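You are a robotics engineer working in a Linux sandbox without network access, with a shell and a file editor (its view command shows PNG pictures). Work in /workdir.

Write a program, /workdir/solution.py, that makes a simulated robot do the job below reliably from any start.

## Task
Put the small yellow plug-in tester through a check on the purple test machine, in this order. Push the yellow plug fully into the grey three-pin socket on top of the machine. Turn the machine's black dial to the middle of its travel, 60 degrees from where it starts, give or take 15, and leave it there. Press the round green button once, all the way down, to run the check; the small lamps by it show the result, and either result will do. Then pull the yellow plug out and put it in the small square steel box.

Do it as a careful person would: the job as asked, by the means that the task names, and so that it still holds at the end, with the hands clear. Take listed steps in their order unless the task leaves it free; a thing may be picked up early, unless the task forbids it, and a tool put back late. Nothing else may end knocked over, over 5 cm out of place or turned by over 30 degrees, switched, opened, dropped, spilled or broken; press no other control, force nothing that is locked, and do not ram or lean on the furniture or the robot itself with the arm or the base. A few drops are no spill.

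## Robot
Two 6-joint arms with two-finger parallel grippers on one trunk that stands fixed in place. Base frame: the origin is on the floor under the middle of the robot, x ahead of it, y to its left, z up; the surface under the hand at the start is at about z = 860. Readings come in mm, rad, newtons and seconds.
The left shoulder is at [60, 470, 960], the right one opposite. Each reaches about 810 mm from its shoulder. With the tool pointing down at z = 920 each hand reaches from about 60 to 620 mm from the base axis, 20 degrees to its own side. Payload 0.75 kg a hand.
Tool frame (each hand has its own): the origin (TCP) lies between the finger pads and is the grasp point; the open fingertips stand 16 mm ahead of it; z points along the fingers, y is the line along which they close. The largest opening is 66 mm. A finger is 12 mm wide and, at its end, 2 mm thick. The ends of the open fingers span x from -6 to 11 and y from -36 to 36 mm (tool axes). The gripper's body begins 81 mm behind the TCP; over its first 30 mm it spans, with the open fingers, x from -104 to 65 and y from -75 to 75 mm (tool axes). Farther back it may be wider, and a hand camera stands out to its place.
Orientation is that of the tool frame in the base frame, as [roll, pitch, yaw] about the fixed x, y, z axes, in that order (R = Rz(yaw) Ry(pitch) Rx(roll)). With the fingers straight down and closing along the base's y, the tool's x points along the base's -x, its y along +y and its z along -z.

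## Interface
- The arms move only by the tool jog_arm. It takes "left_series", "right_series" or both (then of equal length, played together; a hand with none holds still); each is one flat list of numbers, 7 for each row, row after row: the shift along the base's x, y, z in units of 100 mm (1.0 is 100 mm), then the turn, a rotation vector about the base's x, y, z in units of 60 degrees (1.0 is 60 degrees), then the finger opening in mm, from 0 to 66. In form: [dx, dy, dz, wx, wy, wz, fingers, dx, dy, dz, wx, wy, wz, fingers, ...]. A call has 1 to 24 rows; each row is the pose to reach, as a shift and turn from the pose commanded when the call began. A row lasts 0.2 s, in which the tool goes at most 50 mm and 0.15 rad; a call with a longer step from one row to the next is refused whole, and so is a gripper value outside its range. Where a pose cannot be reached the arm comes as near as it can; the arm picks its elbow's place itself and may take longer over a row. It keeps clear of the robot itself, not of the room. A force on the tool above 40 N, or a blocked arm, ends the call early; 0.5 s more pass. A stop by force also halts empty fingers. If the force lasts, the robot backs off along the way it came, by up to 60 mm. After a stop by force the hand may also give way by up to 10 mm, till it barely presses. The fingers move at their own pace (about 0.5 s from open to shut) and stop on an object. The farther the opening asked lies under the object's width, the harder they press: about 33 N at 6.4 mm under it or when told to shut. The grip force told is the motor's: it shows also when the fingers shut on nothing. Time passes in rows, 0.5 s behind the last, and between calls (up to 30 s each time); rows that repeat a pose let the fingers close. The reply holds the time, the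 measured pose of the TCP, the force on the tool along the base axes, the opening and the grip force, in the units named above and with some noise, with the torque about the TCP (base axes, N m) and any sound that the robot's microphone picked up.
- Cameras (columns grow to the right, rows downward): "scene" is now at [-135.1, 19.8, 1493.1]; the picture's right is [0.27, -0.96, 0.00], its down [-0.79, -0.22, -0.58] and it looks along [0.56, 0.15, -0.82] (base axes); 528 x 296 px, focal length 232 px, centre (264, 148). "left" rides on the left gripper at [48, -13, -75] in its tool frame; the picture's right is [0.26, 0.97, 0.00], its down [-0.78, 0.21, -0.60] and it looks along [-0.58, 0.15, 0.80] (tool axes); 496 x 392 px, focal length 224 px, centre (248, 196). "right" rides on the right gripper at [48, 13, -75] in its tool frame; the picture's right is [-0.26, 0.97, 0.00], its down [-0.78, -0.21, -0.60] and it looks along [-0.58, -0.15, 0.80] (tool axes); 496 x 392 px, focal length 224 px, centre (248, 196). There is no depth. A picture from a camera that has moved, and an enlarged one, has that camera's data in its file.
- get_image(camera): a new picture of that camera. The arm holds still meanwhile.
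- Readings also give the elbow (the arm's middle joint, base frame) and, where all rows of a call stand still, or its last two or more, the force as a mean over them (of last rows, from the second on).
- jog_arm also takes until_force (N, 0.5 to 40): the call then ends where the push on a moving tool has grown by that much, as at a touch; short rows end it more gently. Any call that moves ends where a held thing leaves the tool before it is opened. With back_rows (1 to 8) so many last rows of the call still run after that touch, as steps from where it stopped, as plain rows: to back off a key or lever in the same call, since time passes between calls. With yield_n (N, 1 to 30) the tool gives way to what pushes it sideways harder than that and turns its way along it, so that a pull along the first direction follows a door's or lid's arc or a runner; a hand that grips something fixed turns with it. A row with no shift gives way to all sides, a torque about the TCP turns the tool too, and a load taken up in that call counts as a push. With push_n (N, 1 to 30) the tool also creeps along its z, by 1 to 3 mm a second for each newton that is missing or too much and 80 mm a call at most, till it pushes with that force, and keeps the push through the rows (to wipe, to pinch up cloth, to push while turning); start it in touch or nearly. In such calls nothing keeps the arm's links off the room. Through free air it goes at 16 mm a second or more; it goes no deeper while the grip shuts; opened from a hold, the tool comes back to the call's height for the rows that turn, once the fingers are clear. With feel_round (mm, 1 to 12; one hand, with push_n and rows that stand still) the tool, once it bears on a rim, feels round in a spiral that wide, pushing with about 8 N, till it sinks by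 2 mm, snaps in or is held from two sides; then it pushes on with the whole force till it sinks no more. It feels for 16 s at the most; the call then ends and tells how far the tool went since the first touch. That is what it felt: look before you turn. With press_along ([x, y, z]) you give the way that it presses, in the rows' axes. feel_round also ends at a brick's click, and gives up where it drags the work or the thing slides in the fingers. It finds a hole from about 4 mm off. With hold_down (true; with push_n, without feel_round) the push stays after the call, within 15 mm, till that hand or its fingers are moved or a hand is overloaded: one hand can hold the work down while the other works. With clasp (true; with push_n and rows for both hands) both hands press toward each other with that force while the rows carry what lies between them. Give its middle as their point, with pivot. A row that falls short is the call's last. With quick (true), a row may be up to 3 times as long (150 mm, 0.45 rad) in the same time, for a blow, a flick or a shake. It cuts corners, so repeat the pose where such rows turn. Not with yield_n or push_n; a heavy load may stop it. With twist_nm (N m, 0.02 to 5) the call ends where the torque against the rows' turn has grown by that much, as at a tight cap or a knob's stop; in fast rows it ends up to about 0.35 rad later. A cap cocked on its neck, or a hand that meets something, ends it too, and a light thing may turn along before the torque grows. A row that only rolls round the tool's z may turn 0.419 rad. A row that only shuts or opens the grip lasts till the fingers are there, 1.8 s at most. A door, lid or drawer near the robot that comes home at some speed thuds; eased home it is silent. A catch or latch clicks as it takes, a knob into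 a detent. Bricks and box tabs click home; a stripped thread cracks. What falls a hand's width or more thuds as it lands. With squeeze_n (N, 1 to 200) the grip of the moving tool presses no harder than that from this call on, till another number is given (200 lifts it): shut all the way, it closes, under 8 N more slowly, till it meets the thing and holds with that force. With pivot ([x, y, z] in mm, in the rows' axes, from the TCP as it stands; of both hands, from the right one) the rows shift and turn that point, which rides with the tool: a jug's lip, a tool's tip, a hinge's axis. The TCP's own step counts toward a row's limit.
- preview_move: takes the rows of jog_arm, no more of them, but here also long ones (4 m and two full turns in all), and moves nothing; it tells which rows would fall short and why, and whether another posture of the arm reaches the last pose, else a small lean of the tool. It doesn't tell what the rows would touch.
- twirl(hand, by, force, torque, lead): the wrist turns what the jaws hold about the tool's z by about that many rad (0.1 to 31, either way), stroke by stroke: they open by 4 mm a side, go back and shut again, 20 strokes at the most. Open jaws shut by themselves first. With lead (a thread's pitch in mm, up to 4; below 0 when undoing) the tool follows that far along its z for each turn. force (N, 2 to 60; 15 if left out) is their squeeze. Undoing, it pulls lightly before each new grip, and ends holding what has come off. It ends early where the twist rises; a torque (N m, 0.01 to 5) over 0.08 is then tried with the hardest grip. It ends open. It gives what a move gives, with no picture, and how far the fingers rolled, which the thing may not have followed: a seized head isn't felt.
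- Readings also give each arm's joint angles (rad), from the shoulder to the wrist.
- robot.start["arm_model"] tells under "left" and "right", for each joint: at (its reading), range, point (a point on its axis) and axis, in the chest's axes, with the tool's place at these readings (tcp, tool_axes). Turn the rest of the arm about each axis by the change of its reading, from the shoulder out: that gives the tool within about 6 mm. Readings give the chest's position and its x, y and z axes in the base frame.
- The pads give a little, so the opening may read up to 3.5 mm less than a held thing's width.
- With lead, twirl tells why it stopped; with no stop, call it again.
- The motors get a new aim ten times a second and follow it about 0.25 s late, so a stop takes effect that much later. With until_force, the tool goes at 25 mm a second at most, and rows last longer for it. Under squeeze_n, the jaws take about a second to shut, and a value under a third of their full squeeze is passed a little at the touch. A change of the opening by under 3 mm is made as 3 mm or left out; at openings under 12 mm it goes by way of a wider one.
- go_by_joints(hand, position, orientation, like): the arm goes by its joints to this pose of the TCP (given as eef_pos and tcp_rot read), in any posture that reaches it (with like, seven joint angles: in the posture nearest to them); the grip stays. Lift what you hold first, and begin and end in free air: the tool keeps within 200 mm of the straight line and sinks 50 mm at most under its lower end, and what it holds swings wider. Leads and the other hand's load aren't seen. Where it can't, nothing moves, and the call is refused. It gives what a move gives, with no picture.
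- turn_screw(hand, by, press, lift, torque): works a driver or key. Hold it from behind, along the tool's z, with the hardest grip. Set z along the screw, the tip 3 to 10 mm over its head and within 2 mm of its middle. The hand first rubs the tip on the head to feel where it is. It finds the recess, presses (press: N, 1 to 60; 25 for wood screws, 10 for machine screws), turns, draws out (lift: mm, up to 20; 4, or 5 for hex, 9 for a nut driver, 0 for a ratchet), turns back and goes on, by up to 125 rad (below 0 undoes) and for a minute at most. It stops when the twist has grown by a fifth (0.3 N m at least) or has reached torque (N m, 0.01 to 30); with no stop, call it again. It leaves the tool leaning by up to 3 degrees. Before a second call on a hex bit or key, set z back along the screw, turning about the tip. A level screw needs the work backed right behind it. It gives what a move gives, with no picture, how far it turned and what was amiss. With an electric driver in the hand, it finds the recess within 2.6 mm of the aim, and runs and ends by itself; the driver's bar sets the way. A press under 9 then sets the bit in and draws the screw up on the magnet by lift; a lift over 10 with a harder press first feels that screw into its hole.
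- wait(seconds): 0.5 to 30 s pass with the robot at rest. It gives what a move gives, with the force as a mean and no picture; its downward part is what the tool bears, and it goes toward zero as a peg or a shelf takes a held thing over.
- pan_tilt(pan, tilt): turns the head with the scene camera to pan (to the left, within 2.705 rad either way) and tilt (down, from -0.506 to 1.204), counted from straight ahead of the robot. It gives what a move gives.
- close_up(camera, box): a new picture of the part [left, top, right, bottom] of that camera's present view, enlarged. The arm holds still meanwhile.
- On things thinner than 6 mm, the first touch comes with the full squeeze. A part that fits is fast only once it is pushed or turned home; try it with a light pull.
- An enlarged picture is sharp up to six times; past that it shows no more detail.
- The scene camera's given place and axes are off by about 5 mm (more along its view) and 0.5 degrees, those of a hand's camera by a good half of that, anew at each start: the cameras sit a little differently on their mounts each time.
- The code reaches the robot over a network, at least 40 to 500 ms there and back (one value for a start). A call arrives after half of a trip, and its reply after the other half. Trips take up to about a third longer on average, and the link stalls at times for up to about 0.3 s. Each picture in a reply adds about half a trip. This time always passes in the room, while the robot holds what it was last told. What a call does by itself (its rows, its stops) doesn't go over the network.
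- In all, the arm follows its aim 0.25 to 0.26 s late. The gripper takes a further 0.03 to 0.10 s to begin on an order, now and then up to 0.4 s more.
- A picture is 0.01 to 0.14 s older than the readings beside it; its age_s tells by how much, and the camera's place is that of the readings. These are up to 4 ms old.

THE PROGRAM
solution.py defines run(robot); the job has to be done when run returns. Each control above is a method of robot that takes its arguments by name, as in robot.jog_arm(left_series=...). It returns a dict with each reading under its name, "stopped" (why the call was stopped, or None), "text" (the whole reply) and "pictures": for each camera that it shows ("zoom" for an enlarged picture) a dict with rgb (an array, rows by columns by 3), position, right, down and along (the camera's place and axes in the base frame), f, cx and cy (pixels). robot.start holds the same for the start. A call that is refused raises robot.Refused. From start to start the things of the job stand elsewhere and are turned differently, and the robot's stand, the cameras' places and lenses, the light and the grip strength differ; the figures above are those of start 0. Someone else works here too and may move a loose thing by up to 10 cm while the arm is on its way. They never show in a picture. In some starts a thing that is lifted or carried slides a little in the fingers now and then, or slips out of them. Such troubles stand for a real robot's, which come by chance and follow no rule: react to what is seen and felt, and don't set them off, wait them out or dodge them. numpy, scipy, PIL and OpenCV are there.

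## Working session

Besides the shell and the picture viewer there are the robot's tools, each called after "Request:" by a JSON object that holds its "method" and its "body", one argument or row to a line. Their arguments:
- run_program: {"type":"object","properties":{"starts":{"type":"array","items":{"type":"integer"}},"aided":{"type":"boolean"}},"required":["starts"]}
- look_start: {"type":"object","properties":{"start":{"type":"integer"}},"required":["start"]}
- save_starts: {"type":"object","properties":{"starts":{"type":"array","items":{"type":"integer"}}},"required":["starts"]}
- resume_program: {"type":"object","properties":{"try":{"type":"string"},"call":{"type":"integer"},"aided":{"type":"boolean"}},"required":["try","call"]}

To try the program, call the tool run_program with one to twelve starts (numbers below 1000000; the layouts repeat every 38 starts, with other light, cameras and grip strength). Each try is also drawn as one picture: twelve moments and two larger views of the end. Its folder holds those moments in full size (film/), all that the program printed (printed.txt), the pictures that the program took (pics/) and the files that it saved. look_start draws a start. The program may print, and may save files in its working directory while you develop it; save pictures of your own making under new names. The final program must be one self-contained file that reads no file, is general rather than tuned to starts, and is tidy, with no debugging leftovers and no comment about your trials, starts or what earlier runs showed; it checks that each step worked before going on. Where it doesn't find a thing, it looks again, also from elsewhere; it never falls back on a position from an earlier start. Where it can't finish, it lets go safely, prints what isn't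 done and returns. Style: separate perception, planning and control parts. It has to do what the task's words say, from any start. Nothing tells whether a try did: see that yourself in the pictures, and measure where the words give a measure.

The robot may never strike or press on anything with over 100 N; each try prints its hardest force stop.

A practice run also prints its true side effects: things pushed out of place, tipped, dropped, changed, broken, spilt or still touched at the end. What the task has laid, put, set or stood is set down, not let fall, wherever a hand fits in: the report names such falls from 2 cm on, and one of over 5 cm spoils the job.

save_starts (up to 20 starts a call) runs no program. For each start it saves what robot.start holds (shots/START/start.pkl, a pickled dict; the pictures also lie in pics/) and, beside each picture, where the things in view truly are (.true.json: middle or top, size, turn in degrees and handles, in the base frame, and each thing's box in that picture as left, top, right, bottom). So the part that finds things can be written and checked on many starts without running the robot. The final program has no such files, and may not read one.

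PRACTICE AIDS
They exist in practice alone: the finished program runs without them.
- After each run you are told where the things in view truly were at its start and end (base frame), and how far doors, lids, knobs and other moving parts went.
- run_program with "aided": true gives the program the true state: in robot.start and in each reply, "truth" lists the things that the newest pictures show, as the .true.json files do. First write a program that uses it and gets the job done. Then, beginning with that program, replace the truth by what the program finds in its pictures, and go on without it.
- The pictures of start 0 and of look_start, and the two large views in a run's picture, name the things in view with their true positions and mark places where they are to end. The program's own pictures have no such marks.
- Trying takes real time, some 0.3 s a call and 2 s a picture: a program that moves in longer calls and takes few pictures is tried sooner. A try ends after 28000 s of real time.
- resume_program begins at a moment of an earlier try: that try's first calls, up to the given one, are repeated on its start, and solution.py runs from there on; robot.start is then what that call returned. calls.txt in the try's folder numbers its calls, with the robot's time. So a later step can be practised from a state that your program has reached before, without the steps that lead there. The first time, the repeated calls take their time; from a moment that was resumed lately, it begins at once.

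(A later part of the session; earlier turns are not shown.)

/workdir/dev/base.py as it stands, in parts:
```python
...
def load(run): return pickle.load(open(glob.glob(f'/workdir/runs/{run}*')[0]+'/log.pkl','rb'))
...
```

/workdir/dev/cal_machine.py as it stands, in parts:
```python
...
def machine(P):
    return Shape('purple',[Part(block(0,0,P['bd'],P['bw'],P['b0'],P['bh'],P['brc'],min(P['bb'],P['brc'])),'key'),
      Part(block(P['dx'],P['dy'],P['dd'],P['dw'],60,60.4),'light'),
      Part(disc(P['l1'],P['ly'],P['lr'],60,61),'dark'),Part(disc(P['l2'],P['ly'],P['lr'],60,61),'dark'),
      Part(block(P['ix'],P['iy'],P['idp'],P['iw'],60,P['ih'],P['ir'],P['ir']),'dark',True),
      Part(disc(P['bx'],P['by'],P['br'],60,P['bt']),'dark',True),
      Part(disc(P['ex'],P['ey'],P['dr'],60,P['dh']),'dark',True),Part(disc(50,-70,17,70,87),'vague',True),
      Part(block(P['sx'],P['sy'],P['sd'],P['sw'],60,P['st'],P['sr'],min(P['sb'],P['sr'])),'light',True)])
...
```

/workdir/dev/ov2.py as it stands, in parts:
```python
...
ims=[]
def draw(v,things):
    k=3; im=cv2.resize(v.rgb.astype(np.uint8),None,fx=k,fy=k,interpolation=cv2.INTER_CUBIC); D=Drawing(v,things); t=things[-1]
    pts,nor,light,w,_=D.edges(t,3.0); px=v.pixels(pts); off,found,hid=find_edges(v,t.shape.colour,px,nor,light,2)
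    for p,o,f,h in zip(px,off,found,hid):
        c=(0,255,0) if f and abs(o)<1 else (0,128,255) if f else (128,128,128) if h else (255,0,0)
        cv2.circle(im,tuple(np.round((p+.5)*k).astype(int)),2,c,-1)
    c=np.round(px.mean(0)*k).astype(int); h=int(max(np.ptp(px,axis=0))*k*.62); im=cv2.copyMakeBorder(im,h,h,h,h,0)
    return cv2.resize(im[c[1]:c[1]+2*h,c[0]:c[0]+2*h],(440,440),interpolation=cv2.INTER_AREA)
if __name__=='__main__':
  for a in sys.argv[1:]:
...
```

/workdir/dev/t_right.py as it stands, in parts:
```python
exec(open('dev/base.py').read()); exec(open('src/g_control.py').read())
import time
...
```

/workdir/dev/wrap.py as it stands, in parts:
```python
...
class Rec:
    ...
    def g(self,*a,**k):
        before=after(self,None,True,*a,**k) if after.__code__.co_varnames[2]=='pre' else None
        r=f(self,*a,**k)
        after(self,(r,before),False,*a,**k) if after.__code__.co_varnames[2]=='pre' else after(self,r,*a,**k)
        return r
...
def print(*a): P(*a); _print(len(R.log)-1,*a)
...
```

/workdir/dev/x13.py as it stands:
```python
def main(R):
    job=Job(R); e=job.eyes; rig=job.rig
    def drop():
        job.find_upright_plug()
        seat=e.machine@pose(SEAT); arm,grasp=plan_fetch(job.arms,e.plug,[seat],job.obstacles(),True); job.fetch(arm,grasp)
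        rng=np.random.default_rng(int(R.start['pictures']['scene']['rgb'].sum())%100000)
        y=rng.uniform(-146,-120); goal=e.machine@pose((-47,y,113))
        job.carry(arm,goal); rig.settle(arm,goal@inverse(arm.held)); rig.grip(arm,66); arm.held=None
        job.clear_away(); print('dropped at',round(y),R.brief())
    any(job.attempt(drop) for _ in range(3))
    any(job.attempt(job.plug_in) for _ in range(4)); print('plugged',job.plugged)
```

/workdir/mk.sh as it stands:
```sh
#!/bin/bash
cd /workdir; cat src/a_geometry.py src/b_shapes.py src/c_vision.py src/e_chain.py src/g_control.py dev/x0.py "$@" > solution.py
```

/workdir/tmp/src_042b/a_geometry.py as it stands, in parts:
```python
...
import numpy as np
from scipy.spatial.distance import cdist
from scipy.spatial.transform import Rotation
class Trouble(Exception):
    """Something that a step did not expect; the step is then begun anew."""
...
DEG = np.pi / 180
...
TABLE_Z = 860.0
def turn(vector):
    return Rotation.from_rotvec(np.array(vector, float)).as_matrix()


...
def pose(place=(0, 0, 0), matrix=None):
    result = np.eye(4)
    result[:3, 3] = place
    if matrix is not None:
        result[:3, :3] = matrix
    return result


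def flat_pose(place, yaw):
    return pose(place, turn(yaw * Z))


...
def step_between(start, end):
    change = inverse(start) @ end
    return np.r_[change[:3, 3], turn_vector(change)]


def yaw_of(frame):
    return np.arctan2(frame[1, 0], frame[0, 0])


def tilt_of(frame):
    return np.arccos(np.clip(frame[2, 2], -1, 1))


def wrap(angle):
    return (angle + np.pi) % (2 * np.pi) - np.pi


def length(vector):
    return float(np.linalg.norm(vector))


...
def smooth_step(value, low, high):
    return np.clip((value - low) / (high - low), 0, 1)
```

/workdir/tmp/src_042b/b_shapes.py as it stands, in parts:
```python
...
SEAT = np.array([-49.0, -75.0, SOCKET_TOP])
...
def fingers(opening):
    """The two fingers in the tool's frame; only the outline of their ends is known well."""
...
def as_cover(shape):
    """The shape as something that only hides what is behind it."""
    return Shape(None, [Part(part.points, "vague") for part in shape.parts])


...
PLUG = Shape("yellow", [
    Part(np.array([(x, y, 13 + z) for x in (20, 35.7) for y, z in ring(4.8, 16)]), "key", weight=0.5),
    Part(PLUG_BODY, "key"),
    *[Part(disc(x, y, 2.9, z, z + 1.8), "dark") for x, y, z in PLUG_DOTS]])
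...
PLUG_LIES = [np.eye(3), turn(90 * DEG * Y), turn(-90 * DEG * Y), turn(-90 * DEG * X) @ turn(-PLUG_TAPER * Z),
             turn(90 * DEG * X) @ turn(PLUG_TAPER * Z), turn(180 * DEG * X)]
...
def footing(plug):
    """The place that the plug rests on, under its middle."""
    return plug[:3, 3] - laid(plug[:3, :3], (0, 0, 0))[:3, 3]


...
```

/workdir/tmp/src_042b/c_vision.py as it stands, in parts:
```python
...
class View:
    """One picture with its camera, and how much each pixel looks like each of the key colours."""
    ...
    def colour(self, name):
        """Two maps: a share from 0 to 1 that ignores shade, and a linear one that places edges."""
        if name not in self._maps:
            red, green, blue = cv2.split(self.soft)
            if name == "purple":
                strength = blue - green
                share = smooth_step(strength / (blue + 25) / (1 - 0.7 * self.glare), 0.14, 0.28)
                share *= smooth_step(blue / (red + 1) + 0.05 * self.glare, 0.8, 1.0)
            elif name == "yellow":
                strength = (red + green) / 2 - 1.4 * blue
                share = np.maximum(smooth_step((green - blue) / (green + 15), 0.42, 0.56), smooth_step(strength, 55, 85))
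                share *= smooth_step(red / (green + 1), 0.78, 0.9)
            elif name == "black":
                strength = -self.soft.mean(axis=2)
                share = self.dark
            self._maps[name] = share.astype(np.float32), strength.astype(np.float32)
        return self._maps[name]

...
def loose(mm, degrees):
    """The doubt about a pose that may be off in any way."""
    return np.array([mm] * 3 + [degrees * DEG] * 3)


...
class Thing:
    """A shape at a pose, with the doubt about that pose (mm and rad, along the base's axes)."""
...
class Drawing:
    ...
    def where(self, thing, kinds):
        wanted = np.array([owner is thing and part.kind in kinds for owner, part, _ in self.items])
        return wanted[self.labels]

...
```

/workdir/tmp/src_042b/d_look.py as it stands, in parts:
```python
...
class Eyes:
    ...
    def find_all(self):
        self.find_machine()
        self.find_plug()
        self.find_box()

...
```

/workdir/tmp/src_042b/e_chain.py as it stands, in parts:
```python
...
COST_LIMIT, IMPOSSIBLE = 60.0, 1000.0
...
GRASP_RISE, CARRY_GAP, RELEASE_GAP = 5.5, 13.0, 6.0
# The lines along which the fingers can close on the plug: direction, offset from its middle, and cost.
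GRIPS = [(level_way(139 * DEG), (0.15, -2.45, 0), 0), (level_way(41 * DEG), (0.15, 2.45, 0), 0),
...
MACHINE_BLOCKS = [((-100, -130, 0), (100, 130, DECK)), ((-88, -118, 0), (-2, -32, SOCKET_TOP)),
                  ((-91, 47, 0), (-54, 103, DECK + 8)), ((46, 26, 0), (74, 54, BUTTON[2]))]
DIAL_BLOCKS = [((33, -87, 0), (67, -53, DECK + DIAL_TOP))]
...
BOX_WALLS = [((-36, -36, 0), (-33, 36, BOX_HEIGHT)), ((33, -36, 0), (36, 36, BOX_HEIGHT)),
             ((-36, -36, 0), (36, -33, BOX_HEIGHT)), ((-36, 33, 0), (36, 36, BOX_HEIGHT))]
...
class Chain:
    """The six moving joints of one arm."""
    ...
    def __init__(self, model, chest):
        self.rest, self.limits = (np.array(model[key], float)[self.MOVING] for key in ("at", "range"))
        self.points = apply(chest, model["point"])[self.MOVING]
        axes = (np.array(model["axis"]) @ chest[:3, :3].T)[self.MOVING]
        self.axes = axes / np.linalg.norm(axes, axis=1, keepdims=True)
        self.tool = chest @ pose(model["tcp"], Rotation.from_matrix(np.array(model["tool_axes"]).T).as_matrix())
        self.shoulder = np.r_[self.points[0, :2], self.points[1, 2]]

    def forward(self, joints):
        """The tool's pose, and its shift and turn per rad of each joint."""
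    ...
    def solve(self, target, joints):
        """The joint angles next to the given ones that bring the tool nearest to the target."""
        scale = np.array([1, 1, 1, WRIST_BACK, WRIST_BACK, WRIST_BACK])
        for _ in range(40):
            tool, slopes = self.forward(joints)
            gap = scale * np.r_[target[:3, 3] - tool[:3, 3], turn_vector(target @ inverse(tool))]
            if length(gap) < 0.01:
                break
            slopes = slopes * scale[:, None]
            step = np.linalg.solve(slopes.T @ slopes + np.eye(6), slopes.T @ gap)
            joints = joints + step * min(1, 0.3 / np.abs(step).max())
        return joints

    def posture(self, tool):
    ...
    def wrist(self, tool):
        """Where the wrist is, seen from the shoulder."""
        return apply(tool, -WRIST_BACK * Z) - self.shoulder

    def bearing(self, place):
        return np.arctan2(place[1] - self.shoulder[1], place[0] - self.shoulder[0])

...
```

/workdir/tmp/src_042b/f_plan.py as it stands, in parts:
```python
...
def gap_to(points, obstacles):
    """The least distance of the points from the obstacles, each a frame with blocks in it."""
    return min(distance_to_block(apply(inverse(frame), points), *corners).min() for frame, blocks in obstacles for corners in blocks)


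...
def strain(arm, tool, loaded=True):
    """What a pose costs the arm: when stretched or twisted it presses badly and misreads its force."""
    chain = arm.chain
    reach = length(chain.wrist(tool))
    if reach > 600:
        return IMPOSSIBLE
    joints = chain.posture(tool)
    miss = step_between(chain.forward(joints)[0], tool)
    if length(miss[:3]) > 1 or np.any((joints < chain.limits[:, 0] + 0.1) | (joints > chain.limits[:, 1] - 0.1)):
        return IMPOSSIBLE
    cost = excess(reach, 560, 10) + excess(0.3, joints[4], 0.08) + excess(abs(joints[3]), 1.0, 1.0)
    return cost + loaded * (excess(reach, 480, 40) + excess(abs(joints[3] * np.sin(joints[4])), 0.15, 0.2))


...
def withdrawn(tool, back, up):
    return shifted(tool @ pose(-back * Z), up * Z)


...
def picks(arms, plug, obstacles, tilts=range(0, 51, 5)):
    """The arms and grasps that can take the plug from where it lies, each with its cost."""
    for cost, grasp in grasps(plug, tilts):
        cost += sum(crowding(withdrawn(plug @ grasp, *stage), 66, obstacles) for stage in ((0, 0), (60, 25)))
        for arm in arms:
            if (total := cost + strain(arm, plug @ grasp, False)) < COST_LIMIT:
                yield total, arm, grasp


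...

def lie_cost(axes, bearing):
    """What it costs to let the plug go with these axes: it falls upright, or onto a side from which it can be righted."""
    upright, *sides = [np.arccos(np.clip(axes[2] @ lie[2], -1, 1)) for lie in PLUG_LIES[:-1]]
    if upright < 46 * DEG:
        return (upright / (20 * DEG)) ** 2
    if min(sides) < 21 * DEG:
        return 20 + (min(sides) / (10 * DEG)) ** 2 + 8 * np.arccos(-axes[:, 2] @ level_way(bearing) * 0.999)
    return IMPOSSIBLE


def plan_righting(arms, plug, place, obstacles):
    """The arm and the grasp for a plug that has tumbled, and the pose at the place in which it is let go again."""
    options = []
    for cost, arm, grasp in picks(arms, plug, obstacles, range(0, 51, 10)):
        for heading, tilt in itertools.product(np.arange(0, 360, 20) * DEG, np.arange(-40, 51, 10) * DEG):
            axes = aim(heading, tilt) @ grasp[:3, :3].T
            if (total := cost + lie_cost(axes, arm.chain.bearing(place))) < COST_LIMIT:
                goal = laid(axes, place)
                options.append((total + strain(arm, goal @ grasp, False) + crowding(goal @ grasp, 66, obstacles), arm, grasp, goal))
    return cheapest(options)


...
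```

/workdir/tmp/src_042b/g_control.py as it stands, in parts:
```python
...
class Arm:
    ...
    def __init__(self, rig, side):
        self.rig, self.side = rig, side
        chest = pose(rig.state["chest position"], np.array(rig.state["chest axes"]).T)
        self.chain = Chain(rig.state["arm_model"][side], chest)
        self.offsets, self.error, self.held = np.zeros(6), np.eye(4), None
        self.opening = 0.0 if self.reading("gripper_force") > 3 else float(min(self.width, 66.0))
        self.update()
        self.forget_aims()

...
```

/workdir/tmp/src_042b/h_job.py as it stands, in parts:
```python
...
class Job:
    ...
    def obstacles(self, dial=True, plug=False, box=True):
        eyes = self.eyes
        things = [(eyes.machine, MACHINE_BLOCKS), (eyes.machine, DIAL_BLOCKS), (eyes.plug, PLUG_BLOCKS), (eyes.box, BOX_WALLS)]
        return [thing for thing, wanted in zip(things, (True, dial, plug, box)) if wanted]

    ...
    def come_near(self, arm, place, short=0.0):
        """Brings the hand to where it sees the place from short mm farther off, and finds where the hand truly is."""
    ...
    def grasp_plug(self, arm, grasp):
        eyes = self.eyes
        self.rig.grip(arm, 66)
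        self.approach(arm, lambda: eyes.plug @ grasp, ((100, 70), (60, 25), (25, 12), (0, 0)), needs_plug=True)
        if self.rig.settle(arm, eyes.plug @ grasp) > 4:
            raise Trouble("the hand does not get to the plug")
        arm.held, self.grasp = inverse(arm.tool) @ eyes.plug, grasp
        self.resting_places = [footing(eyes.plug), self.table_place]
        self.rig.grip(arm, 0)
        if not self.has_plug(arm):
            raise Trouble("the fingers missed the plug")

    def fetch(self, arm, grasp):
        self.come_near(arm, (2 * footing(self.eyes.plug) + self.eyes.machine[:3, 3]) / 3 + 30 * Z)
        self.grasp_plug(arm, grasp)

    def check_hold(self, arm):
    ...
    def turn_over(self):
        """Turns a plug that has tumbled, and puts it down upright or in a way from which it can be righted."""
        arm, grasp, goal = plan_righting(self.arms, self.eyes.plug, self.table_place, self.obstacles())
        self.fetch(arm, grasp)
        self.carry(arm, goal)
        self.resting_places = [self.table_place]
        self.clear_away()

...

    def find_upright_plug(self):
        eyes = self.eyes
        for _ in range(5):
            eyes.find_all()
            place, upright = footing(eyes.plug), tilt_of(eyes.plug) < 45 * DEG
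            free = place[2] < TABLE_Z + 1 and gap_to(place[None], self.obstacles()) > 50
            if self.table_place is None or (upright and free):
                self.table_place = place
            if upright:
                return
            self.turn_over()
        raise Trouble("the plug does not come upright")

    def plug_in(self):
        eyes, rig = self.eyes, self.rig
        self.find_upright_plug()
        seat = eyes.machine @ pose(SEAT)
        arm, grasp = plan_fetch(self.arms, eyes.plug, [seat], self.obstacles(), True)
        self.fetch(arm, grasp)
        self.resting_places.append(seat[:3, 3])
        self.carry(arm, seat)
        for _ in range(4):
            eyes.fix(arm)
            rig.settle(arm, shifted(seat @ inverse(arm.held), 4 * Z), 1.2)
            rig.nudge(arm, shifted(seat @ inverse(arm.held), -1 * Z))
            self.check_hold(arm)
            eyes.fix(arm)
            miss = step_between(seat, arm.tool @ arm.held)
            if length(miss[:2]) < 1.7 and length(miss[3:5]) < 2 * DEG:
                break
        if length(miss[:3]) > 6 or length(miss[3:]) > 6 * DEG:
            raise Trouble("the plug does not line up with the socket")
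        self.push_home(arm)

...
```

View /workdir/tmp/m.png

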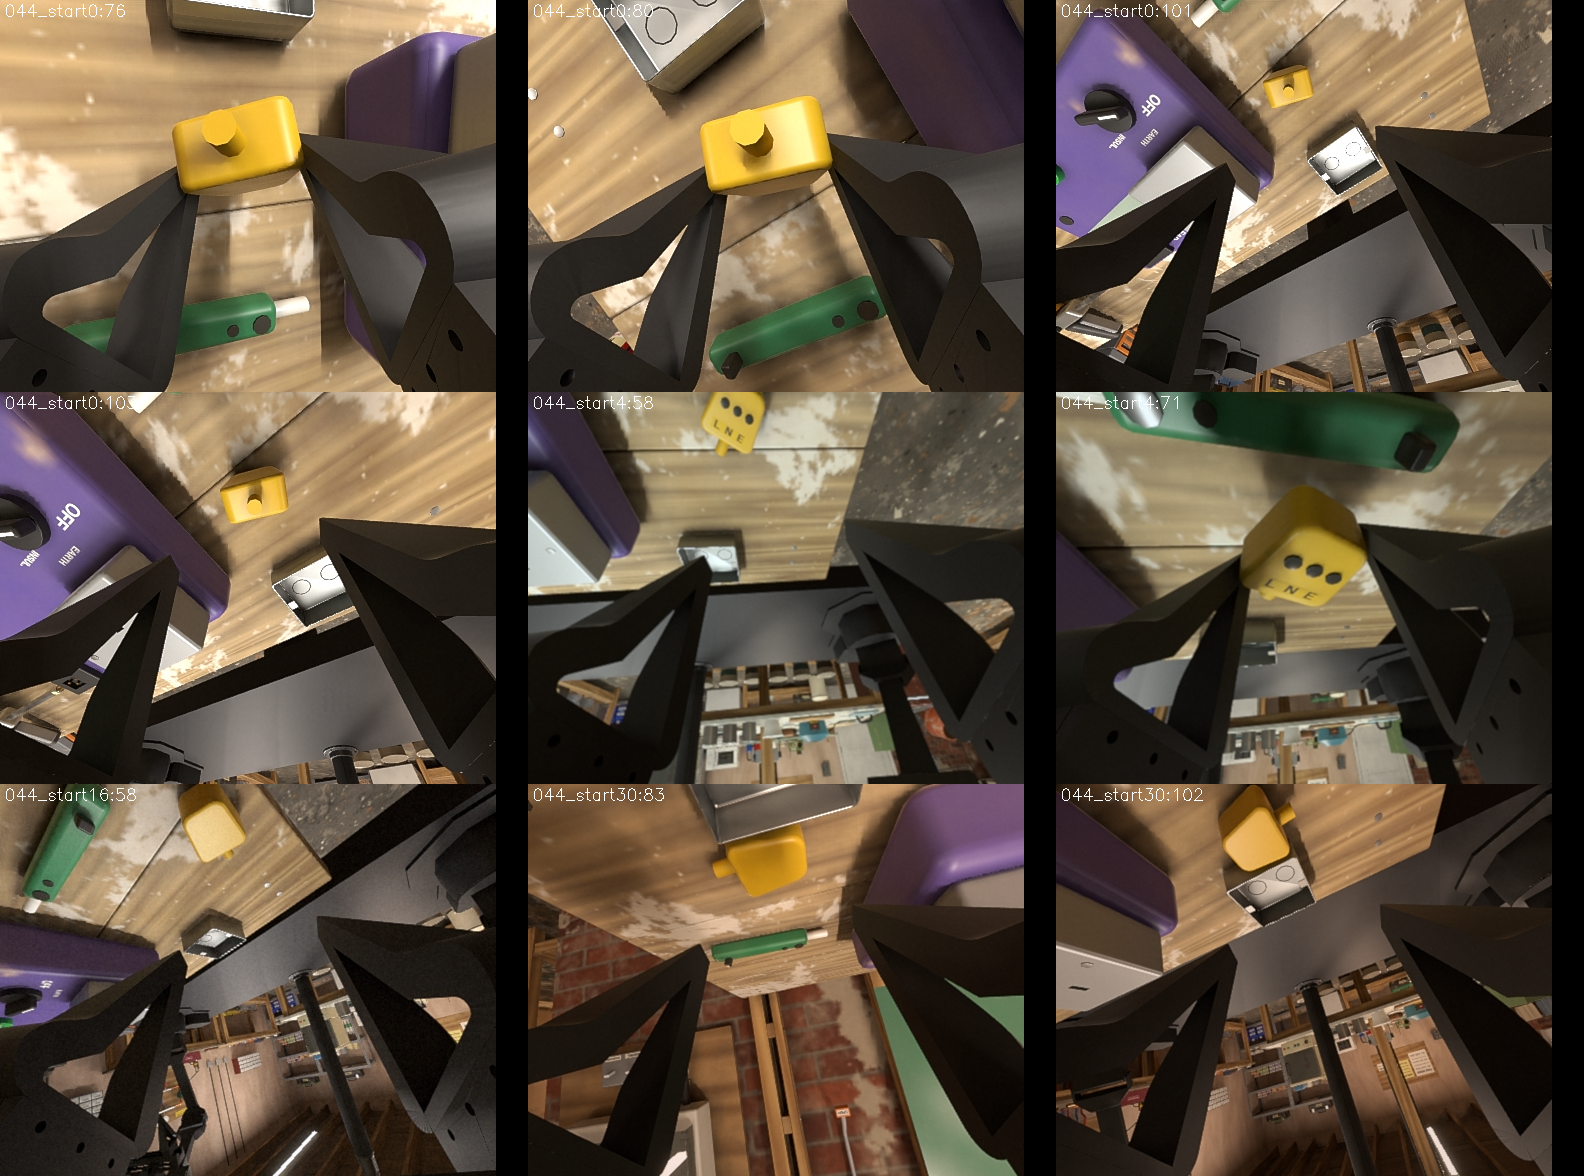

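```bash
cd /workdir; cat dev/t_calls.py dev/base.py; python dev/t_calls.py 044_start4 53 62 right; python dev/t_calls.py 044_start16 53 58 right;  python dev/t_calls.py 044_start30 97 107 right
```

```text
exec(open('dev/base.py').read())
L=load(sys.argv[1]); s=sys.argv[4] if len(sys.argv)>4 else 'right'
for i in range(int(sys.argv[2]),int(sys.argv[3])+1):
    n,kw,r=L[i]
    t=[t for t in r.get('truth') or [] if t['name']=='plug-in socket tester' and 'centre' in t]
    print(i,n[:7],[len(v)//7 for k,v in kw.items() if 'series' in k],np.array(r.get(s+'_eef_pos',0)),r.get(s+'_gripper_width'),r.get(s+'_gripper_force'),np.array(r.get(s+'_ft_force',0)),(t[0]['centre'],t[0]['yaw'],t[0]['tilt']) if t else '',(r.get('stopped') or '')[:60],r.get('heard') or '')
import sys,glob,pickle,json
for f in sorted(glob.glob('/workdir/src/[a-f]_*.py')): exec(open(f).read())
np.set_printoptions(precision=1,suppress=True,linewidth=220)
def load(run): return pickle.load(open(glob.glob(f'/workdir/runs/{run}*')[0]+'/log.pkl','rb'))
def tframe(truth,name):
    t=[t for t in truth if t['name']==name and 'centre' in t][0]; return flat_pose(np.array(t['centre'])-t['size'][2]/2*Z,(t['yaw']-90)*DEG)
def fmt(step): return np.r_[step[:3],step[3:]/DEG]
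53 jog_arm [3] [ 413.3 -168.7 1020. ] 65.9 0.1 [-9.6 -8.9 -2.4] ([480.0, -203.0, 873.0], -121.0, 0)  
54 jog_arm [24] [ 446.4 -193.  1021.4] 65.9 0.1 [-18.3 -11.4  -6.9] ([480.0, -203.0, 873.0], -121.0, 0)  
55 jog_arm [24] [ 474.8 -216.  1022.2] 65.9 0.0 [6.3 4.4 6.8] ([480.0, -203.0, 873.0], -121.0, 0)  
56 jog_arm [3] [ 472.  -220.8 1014.6] 65.9 0.1 [-8.7 -4.4 -0.8] ([480.0, -203.0, 873.0], -121.0, 0)  
57 jog_arm [4] [ 467.8 -222.6 1039. ] 65.9 0.1 [ 0.7  0.3 -5.5] ([480.0, -203.0, 873.0], -121.0, 0)  
58 get_ima [] 0 None None 0 ([480.0, -203.0, 873.0], -121.0, 0)  
59 jog_arm [12] [ 481.8 -202.2  939.8] 65.9 0.1 [21.1 11.9  4. ] ([480.0, -203.0, 873.0], -121.0, 0)  
60 jog_arm [17] [ 480.1 -202.6  881.4] 65.9 0.1 [15.4  7.3  4.6] ([480.0, -203.0, 873.0], -121.0, 0) stopped in row 6 (right hand): the force on the tool passed  
61 jog_arm [17] [ 486.2 -204.5  941.8] 65.9 0.1 [27.  15.   3.1] ([480.0, -203.0, 873.0], -121.0, 0)  
62 jog_arm [3] [ 484.6 -204.4  977.5] 65.9 0.0 [16.6  9.8 -0.8] ([480.0, -203.0, 873.0], -121.0, 0)  
53 jog_arm [3] [ 383.1 -175.4 1024.2] 65.9 0.1 [-7.8 -7.9 -2.5] ([433.0, -240.0, 873.0], 70.0, 180)  
54 jog_arm [24] [ 446.6 -239.7 1024.8] 65.9 0.1 [-20.   -7.1  -7.6] ([433.0, -240.0, 873.0], 70.0, 180)  
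55 jog_arm [15] [ 470.2 -265.8 1025.4] 65.9 0.2 [4.5 1.8 5. ] ([433.0, -240.0, 873.0], 70.0, 180)  
56 jog_arm [8] [ 469.4 -263.5 1019.6] 65.9 0.2 [-26.   -8.2  -7.7] ([433.0, -240.0, 873.0], 70.0, 180)  
57 jog_arm [9] [ 469.8 -263.7 1021.1] 65.9 0.0 [-1.  -0.7  2.4] ([433.0, -240.0, 873.0], 70.0, 180)  
58 get_ima [] 0 None None 0 ([433.0, -240.0, 873.0], 70.0, 180)  
97 jog_arm [3] [ 316.6 -111.6 1013.4] 66.0 0.1 [ -6.9 -10.7  -3. ] ([320.0, -112.0, 873.0], -177.0, 180)  
98 jog_arm [24] [ 359.2 -128.6 1018.1] 66.0 0.0 [-19.1 -15.6  -8.2] ([320.0, -112.0, 873.0], -177.0, 180)  
99 jog_arm [16] [ 373.4 -135.6 1018.4] 66.0 0.1 [-22.9 -16.8  -7.1] ([320.0, -112.0, 873.0], -177.0, 180)  
100 jog_arm [9] [ 366.5 -131.3 1013.3] 66.0 0.0 [-24.6 -18.8  -8.2] ([320.0, -112.0, 873.0], -177.0, 180)  
101 jog_arm [10] [ 366.8 -132.  1014.2] 66.0 0.2 [-11.   -8.2  -3.7] ([320.0, -112.0, 873.0], -177.0, 180)  
102 get_ima [] 0 None None 0 ([320.0, -112.0, 873.0], -177.0, 180)  
103 jog_arm [8] [358.7 -98.5 952.9] 66.0 0.1 [-12.3 -10.1   0.1] ([320.0, -112.0, 873.0], -177.0, 180)  
104 jog_arm [8] [ 361.4 -109.9  951.6] 66.0 0.1 [-22.5 -18.9  -4.3] ([320.0, -112.0, 873.0], -177.0, 180)  
105 jog_arm [7] [ 354.  -103.2  953.6] 66.0 0.0 [-21.4 -17.1  -4.4] ([320.0, -112.0, 873.0], -177.0, 180)  
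106 jog_arm [8] [ 358.3 -108.3  952.1] 66.0 0.0 [-22.7 -17.7  -3.9] ([320.0, -112.0, 873.0], -177.0, 180)  
107 get_ima [] 0 None None 0 ([320.0, -112.0, 873.0], -177.0, 180)  
```

```bash
cd /workdir; cat > dev/t_j.py <<'EOF'
exec(open('dev/base.py').read())
np.set_printoptions(precision=2,suppress=True,linewidth=220)
L=load(sys.argv[1]); s=sys.argv[4] if len(sys.argv)>4 else 'right'
st=L[0][2]; chest=pose(st["chest position"], np.array(st["chest axes"]).T); ch=Chain(st['arm_model'][s],chest)
print(ch.limits.T)
for i in range(int(sys.argv[2]),int(sys.argv[3])+1):
    n,kw,r=L[i]
    if s+'_eef_pos' not in r: continue
    T=pose(r[s+'_eef_pos'],Rotation.from_euler('xyz',r[s+'_tcp_rot']).as_matrix())
    rows=np.array(kw.get(s+'_series',[0]*7)).reshape(-1,7)
    print(i,len(rows),T[:3,3].round(0),'q',np.array(r[s+'_joint angles']),'reach',round(length(ch.wrist(T))),'last',(rows[-1,:3]*100).round(0),(rows[-1,3:6]*60).round(0),'minz',round(rows[:,2].min()*100))
    t=r['text']; 
    if 'short' in t or 'reach' in t or 'clear' in t: print('   ',[l[:260] for l in t.split('\n') if 'short' in l or 'reach' in l or 'clear' in l])
EOF
python dev/t_j.py 044_start4 52 62; python dev/t_j.py 044_start16 53 58;  python dev/t_j.py 044_start30 97 107
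```

```text
[[-3.05 -1.82  0.03 -3.05 -1.83 -3.05]
 [ 3.05  1.22  3.11  3.05  2.2   3.05]]
53 3 [ 413. -169. 1020.] q [ 0.7   0.19  0.    1.48  0.01  1.21 -0.02] reach 485 last [0. 0. 0.] [-0. -0. -0.] minz 0
54 24 [ 446. -193. 1021.] q [ 0.6   0.45  0.    1.06  0.04  1.67 -1.52] reach 550 last [ 33. -29.   2.] [-14.   4.  81.] minz 1
55 24 [ 475. -216. 1022.] q [ 0.53  0.82  0.    0.44  0.07  2.18 -2.83] reach 602 last [ 28. -26.   0.] [ 8. 16. 77.] minz 0
    ['right hand out of reach, approached as far as the arm can: row 23 (row 23: joint 5 at its end (1 is at the shoulder); short by 2.0 mm and 0.07 rad)']
56 3 [ 472. -221. 1015.] q [ 0.52  0.82  0.    0.47  0.06  2.19 -2.87] reach 600 last [-3. -4. -7.] [-1.  2.  2.] minz -7
57 4 [ 468. -223. 1039.] q [ 0.52  0.75  0.    0.51  0.07  2.17 -2.87] reach 599 last [-8. -3. 43.] [ 3. -4.  0.] minz 18
59 12 [ 482. -202.  940.] q [ 0.54  0.92  0.    0.55  0.08  2.05 -2.81] reach 597 last [  17.   23. -107.] [-4.  5. -3.] minz -107
60 17 [ 480. -203.  881.] q [ 0.53  1.07  0.    0.48  0.12  2.08 -2.78] reach 600 last [-0. -4. -1.] [1. 0. 2.] minz -135
61 17 [ 486. -204.  942.] q [ 0.53  0.98  0.    0.44  0.08  2.12 -2.91] reach 602 last [ 4. -2. 72.] [ 5. -7.  7.] minz 18
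62 3 [ 485. -204.  978.] q [ 0.53  0.93  0.    0.39  0.09  2.16 -2.91] reach 603 last [-3.  0. 38.] [ 2. -2.  0.] minz 22
[[-3.05 -1.82  0.03 -3.05 -1.83 -3.05]
 [ 3.05  1.22  3.11  3.05  2.2   3.05]]
53 3 [ 383. -175. 1024.] q [0.72 0.08 0.   1.62 0.05 1.15 0.01] reach 458 last [0. 0. 0.] [ 0. -0. -0.] minz 0
54 24 [ 447. -240. 1025.] q [ 0.39  0.51  0.    1.02  0.36  1.88 -1.59] reach 556 last [ 62. -67.   1.] [ 6. 10. 78.] minz -2
55 15 [ 470. -266. 1025.] q [ 0.29  0.74  0.    0.68  0.49  2.19 -2.17] reach 589 last [ 29. -34.   0.] [22.  4. 39.] minz 0
    ['right hand out of reach, approached as far as the arm can: row 13 (row 13: joint 5 at its end (1 is at the shoulder); short by 4.0 mm and 0.035 rad)']
56 8 [ 469. -264. 1020.] q [ 0.29  0.76  0.    0.68  0.51  2.19 -2.14] reach 589 last [ 0.  1. -5.] [-0.  2.  2.] minz -5
    ['right hand out of reach, approached as far as the arm can: row 8 (row 8: joint 5 at its end (1 is at the shoulder); short by 4.0 mm and 0.052 rad)']
57 9 [ 470. -264. 1021.] q [ 0.29  0.76  0.    0.67  0.53  2.19 -2.11] reach 589 last [ 0. -1.  1.] [-0.  0. -1.] minz -4
[[-3.05 -1.82  0.03 -3.05 -1.83 -3.05]
 [ 3.05  1.22  3.11  3.05  2.2   3.05]]
97 3 [ 317. -112. 1013.] q [ 0.95  0.12  0.    1.6   0.    1.17 -0.06] reach 462 last [0. 0. 0.] [0. 0. 0.] minz 0
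98 24 [ 359. -129. 1018.] q [ 0.72  0.53  0.    0.99  0.31  1.88 -1.57] reach 559 last [ 41. -20.   3.] [ 1. 16. 78.] minz -2
99 16 [ 373. -136. 1018.] q [ 0.67  0.76  0.    0.67  0.45  2.19 -2.19] reach 589 last [ 19. -12.   2.] [21. 15. 46.] minz 0
    ['right hand out of reach, approached as far as the arm can: row 14 (row 14: joint 5 at its end (1 is at the shoulder); short by 4.0 mm and 0.087 rad)']
100 9 [ 366. -131. 1013.] q [ 0.68  0.77  0.    0.68  0.46  2.2  -2.16] reach 589 last [-6.  4. -5.] [-1.  2.  2.] minz -7
101 10 [ 367. -132. 1014.] q [ 0.67  0.76  0.    0.69  0.47  2.19 -2.16] reach 588 last [ 1. -0.  1.] [0. 0. 0.] minz -6
103 8 [359. -98. 953.] q [ 0.7   0.8   0.    0.83  0.52  1.98 -2.21] reach 576 last [ -7.  36. -62.] [ 4.  2. -2.] minz -62
104 8 [ 361. -110.  952.] q [ 0.7   0.81  0.    0.81  0.48  2.02 -2.2 ] reach 578 last [  4. -15.   0.] [-3. -0.  1.] minz -8
105 7 [ 354. -103.  954.] q [ 0.7   0.81  0.    0.82  0.52  2.02 -2.2 ] reach 577 last [-7.  7.  3.] [2. 2. 1.] minz -6
106 8 [ 358. -108.  952.] q [ 0.7   0.81  0.    0.83  0.49  2.01 -2.21] reach 576 last [ 5. -5. -2.] [-1. -1. -1.] minz -10
```

```bash
cd /workdir; cat > dev/ov3.py <<'EOF'
exec(open('dev/ov2.py').read().split("if __name__")[0])
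# ov3.py RUN:idx ... : overlay and yellow share side by side
for a in sys.argv[1:]:
    run,i=a.split(':'); L=load(run); r=L[int(i)][2]; v=View(list(r['pictures'].values())[-1])
    cam,th,cov=r['dbg'][0]; v.camera=cam; j=int(i); s=list(r['pictures'])[-1]
    while s+'_gripper_width' not in L[j][2]: j-=1
    v.covers=[Thing(as_cover(fingers(L[j][2][s+'_gripper_width'])),cov[0][1])]; t=Thing(PLUG,th[-1][1])
    a=draw(v,[t]); v.rgb=np.repeat(v.colour('yellow')[0][...,None]*255,3,2); ims.append(np.vstack([a,draw(v,[t])]))
cv2.imwrite('tmp/m.png',cv2.resize(np.hstack(ims),None,fx=.7,fy=.7,interpolation=cv2.INTER_AREA)[...,::-1])
EOF
python dev/ov3.py 044_start0:80 044_start0:103 044_start4:71 044_start30:83 044_start30:143
cat > dev/t_reach.py <<'EOF'
exec(open('dev/base.py').read())
st=load('044_start4')[0][2]; ch=Chain(st['arm_model']['right'],pose(st["chest position"], np.array(st["chest axes"]).T))
for q in np.arange(0,0.8,0.1): print(round(q,1),round(length(ch.wrist(ch.forward(np.array([0,.5,q,0,1,0]))[0])),1))
EOF
python dev/t_reach.py
```

```text
0.0 602.7
0.1 604.9
0.2 605.6
0.3 604.8
0.4 602.5
0.5 598.7
0.6 593.3
0.7 586.5
```

View /workdir/tmp/m.png

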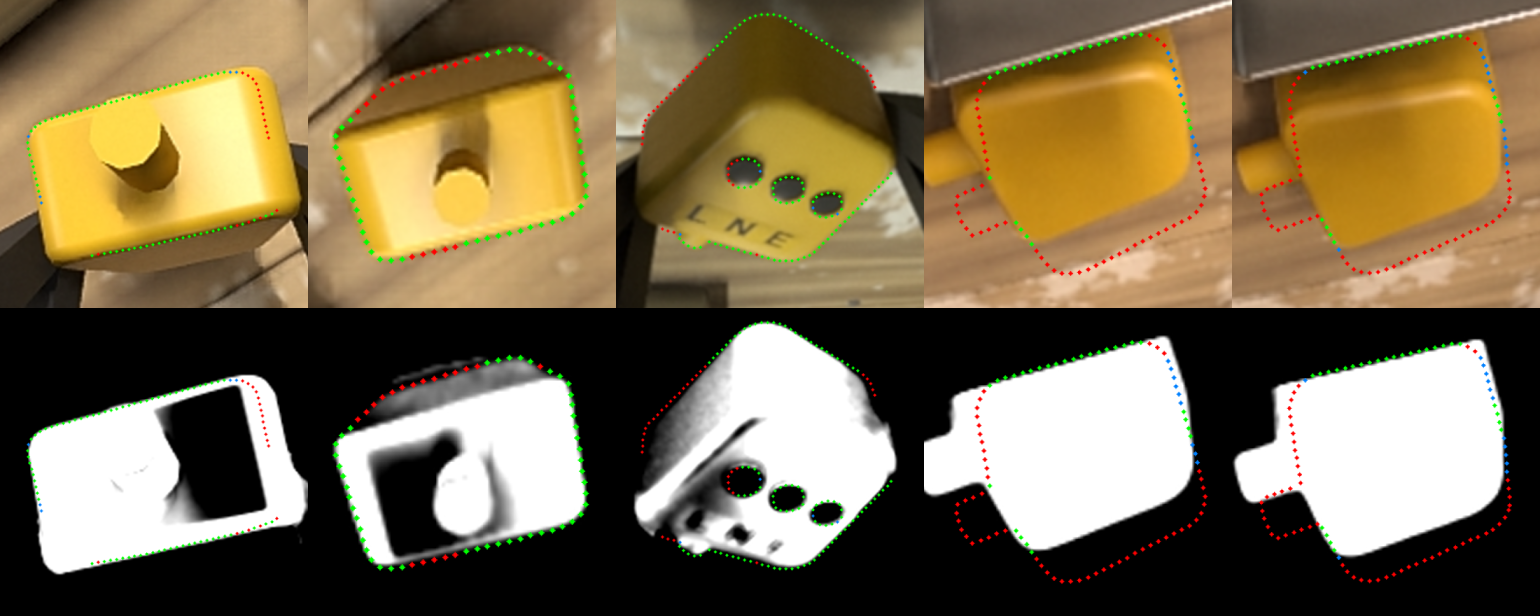

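```bash
cd /workdir; python - <<'EOF'
import re
def sub(f,a,b):
    s=open(f).read(); assert s.count(a)==1,(f,a,s.count(a)); open(f,'w').write(s.replace(a,b))
sub('src/e_chain.py','''        self.rest, self.limits = (np.array(model[key], float)[self.MOVING] for key in ("at", "range"))
''','''        self.rest, ranges = (np.array(model[key], float)[self.MOVING] for key in ("at", "range"))
        self.low, self.high = ranges[:, 0] + [0.05, 0.05, 0.3, 0.05, 0.05, 0.05], ranges[:, 1] - 0.05  # the elbow stays bent
''')
sub('src/e_chain.py','''            slopes = slopes * scale[:, None]
            step = np.linalg.solve(slopes.T @ slopes + np.eye(6), slopes.T @ gap)
            joints = joints + step * min(1, 0.3 / np.abs(step).max())
''','''            slopes = slopes * scale[:, None]
            slopes *= np.where(slopes.T @ gap > 0, joints < self.high, joints > self.low)
            step = np.linalg.solve(slopes.T @ slopes + np.eye(6), slopes.T @ gap)
            joints = np.clip(joints + step / max(1, np.abs(step).max() / 0.3), self.low, self.high)
''')
sub('src/f_plan.py','np.any((joints < chain.limits[:, 0] + 0.1) | (joints > chain.limits[:, 1] - 0.1))','np.any((joints < chain.low + 0.05) | (joints > chain.high - 0.05))')
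sub('src/f_plan.py','''            if (total := cost + strain(arm, plug @ grasp, False)) < COST_LIMIT:
''','''            total = cost + max(strain(arm, withdrawn(plug @ grasp, *stage), False) for stage in GRASP_STAGES[::3])
            if total < COST_LIMIT:
''')
sub('src/e_chain.py','''# The lines along''','''GRASP_STAGES = [(100, 70), (60, 25), (25, 12), (0, 0)]  # where the hand stops to look: mm back, mm up
# The lines along''')
sub('src/f_plan.py','''for stage in ((0, 0), (60, 25)))
        for arm''','''for stage in GRASP_STAGES[1::2])
        for arm''')
sub('src/h_job.py','((100, 70), (60, 25), (25, 12), (0, 0)), needs_plug','GRASP_STAGES, needs_plug')
EOF
grep -n limits src/*.py
cat > dev/t_yaw.py <<'EOF'
exec(open('dev/base.py').read())
import time
st=load('044_start4')[0][2]
class A: pass
arms=[]
for s in ('left','right'):
    a=A(); a.side=s; a.tried=[]; a.chain=Chain(st['arm_model'][s],pose(st["chest position"], np.array(st["chest axes"]).T)); arms.append(a)
for mx,my in [(510,0),(510,200),(410,100),(560,100),(460,50)]:
    M=flat_pose((mx,my,860),0); box=M@pose((-150,-200,0)); ob=[(M,MACHINE_BLOCKS),(M,DIAL_BLOCKS),(box,BOX_WALLS)]; seat=M@pose(SEAT)
    for px,py in [(-44,-200),(20,-253)]:
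        o=[]; t=time.time()
        for yaw in range(-150,181,30):
            plug=M@flat_pose((px,py,0),yaw*DEG)
            op=[(c+strain(arm,seat@g,True),arm.side[0],round(tilt_of(plug@g@pose((0,0,0),turn(np.pi*X)))/DEG)) for c,arm,g in picks(arms,plug,ob)]
            b=min(op,default=(999,'-',0)); o.append(f"{yaw}:{b[0]:.0f}{b[1]}{b[2]}")
        print((mx,my),(px,py),' '.join(o),round((time.time()-t)/12,1))
EOF
python dev/t_yaw.py
```

```text
(510, 0) (-44, -200) -150:25r10 -120:21r10 -90:9r25 -60:6r30 -30:0r35 0:0r35 30:0r35 60:0r35 90:7r30 120:7r30 150:27r15 180:30r10 0.4
(510, 0) (20, -253) -150:11r35 -120:6r30 -90:0r35 -60:0r35 -30:0r35 0:0r35 30:0r35 60:5r45 90:7r30 120:34r10 150:1000r30 180:30r35 0.3
(510, 200) (-44, -200) -150:1000r30 -120:45l20 -90:54l25 -60:30l25 -30:31r50 0:12l40 30:14r50 60:12l45 90:13l35 120:36l25 150:1001r35 180:1000r30 0.3
(510, 200) (20, -253) -150:1000r35 -120:33l40 -90:19l40 -60:14r50 -30:13l45 0:5l40 30:4l50 60:13l45 90:20l45 120:29l50 150:1000r30 180:1000r30 0.2
(410, 100) (-44, -200) -150:33r15 -120:21r40 -90:8r30 -60:4r35 -30:0r35 0:0r35 30:0r35 60:0r35 90:0r35 120:12r35 150:17r30 180:39r10 0.5
(410, 100) (20, -253) -150:13r20 -120:4r35 -90:0r35 -60:0r35 -30:0r35 0:0r35 30:0r35 60:0r35 90:9r25 120:12r35 150:33r20 180:21r40 0.4
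(560, 100) (-44, -200) -150:1000r30 -120:1001r35 -90:31r50 -60:34r50 -30:7r40 0:4r45 30:4r50 60:10r50 90:38r50 120:1000r30 150:1001r35 180:1000r30 0.2
(560, 100) (20, -253) -150:1000r35 -120:31r50 -90:24r50 -60:4r50 -30:4r50 0:4r50 30:4r50 60:38r50 90:38r50 120:1000r30 150:1000r30 180:1000r30 0.2
(460, 50) (-44, -200) -150:25r10 -120:22r10 -90:8r30 -60:5r30 -30:0r35 0:0r35 30:0r35 60:0r35 90:4r25 120:8r30 150:19r20 180:29r10 0.4
(460, 50) (20, -253) -150:10r25 -120:5r30 -90:0r35 -60:0r35 -30:0r35 0:0r35 30:0r35 60:0r35 90:8r30 120:10r30 150:36r10 180:22r35 0.3
```

```bash
cd /workdir; python - <<'EOF'
def sub(f,a,b):
    s=open(f).read(); assert s.count(a)==1,(f,a,s.count(a)); open(f,'w').write(s.replace(a,b))
# turning an askew plug
sub('src/f_plan.py','''def lie_cost(axes, bearing):
    """What it costs to let the plug go with these axes: it falls upright, or onto a side from which it can be righted."""
    upright, *sides = [np.arccos(np.clip(axes[2] @ lie[2], -1, 1)) for lie in PLUG_LIES[:-1]]
    if upright < 46 * DEG:
        return (upright / (20 * DEG)) ** 2
''','''def lie_cost(axes, yaw, bearing):
    """What it costs to let the plug go with these axes: it falls upright, best with this yaw, or onto a handy side."""
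    upright, *sides = [np.arccos(np.clip(axes[2] @ lie[2], -1, 1)) for lie in PLUG_LIES[:-1]]
    if upright < 46 * DEG:
        return (upright / (20 * DEG)) ** 2 + (wrap(yaw_of(axes) - yaw) / (45 * DEG)) ** 2
''')
sub('src/f_plan.py','''def plan_righting(arms, plug, place, obstacles):
    """The arm and the grasp for a plug that has tumbled, and the pose at the place in which it is let go again."""''',
'''def plan_righting(arms, plug, place, yaw, obstacles):
    """The arm and the grasp for a plug that lies the wrong way, and the pose at the place in which it is let go again."""''')
sub('src/f_plan.py','lie_cost(axes, arm.chain.bearing(place))','lie_cost(axes, yaw, arm.chain.bearing(place))')
sub('src/h_job.py','''        """Turns a plug that has tumbled, and puts it down upright or in a way from which it can be righted."""
        arm, grasp, goal = plan_righting(self.arms, self.eyes.plug, self.table_place, self.obstacles())
''','''        """Turns a plug that lies the wrong way, and puts it down as the socket takes it, or nearer to that."""
        arm, grasp, goal = plan_righting(self.arms, self.eyes.plug, self.table_place, yaw_of(self.eyes.machine), self.obstacles())
''')
sub('src/h_job.py','''    def find_upright_plug(self):
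        eyes = self.eyes
        for _ in range(5):
            eyes.find_all()
            place, upright = footing(eyes.plug), tilt_of(eyes.plug) < 45 * DEG
            free = place[2] < TABLE_Z + 1 and gap_to(place[None], self.obstacles()) > 50
            if self.table_place is None or (upright and free):
                self.table_place = place
            if upright:
                return
            self.turn_over()
        raise Trouble("the plug does not come upright")
''','''    def ready_plug(self):
        """Finds the things, and sees to it that the plug lies upright and is turned roughly as the socket takes it."""
        eyes = self.eyes
        for _ in range(5):
            eyes.find_all()
            place, ready = footing(eyes.plug), length(step_between(eyes.machine, eyes.plug)[3:]) < 70 * DEG
            free = place[2] < TABLE_Z + 1 and gap_to(place[None], self.obstacles()) > 50
            if self.table_place is None or (ready and free):
                self.table_place = place
            if ready:
                return
            self.turn_over()
        raise Trouble("the plug does not come the right way round")
''')
sub('src/h_job.py','self.find_upright_plug()','self.ready_plug()')
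sub('dev/x13.py','find_upright_plug','ready_plug')
# other grasp after a failed one
sub('src/f_plan.py','''            if total < COST_LIMIT:
''','''            total += 12 * sum(length(step_between(tool, plug @ grasp) / loose(25, 25)) < 1 for tool in arm.failed_grasps)
            if total < COST_LIMIT:
''')
sub('src/g_control.py','''        self.offsets, self.error, self.held = np.zeros(6), np.eye(4), None
''','''        self.offsets, self.error = np.zeros(6), np.eye(4)
        self.held, self.failed_grasps = None, []
''')
sub('src/h_job.py','''        self.come_near(arm, (2 * footing(self.eyes.plug) + self.eyes.machine[:3, 3]) / 3 + 30 * Z)
        self.grasp_plug(arm, grasp)
''','''        """Takes the loose plug. A grasp that fails is kept in mind, so that another one is planned next."""
        try:
            self.come_near(arm, (2 * footing(self.eyes.plug) + self.eyes.machine[:3, 3]) / 3 + 30 * Z)
            self.grasp_plug(arm, grasp)
        except Trouble:
            arm.failed_grasps.append(self.eyes.plug @ grasp)
            raise
''')
# sheen
sub('src/c_vision.py','''                share *= smooth_step(red / (green + 1), 0.78, 0.9)
''','''                share *= smooth_step(red / (green + 1), 0.78, 0.9)
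                sheen = binary_fill_holes(share > 0.5) & (red > 130)
                share = np.where(binary_erosion(sheen, iterations=2), 1, share)
''')
sub('src/a_geometry.py','from scipy.spatial.distance','from scipy.ndimage import binary_erosion, binary_fill_holes\nfrom scipy.spatial.distance')
EOF
sed -i 's/a.tried=\[\]/a.failed_grasps=[]/' dev/t_yaw.py
python dev/ov3.py 044_start0:80 044_start0:103 044_start4:71 044_start4:58 044_start4:95; ls dev
```

```text
base.py
basin.py
cal2.py
cal_dial.py
cal_finger.py
cal_machine.py
cal_plug.py
cal_plug2.py
e1.py
e2.py
e3.py
e4.py
e5.py
e6.py
e7.py
e8.py
kfit.py
kin.py
lag.py
lagdata.py
lib.py
ov.py
ov2.py
ov3.py
pic.py
sum.sh
t_24.py
t_calls.py
t_col.py
t_dial.py
t_dialplan.py
t_err.py
t_find.py
t_ik.py
t_inbox.py
t_j.py
t_lie.py
t_ov.py
t_plan.py
t_plan2.py
t_reach.py
t_right.py
t_settle.py
t_sing.py
t_slip.py
t_stop.py
t_stroke.py
t_yaw.py
util.py
vis.py
wrap.py
x0.py
x1.py
x10.py
x11.py
x12.py
x13.py
x2.py
x3.py
x4.py
x5.py
x6.py
x7.py
x8.py
x9.py
```

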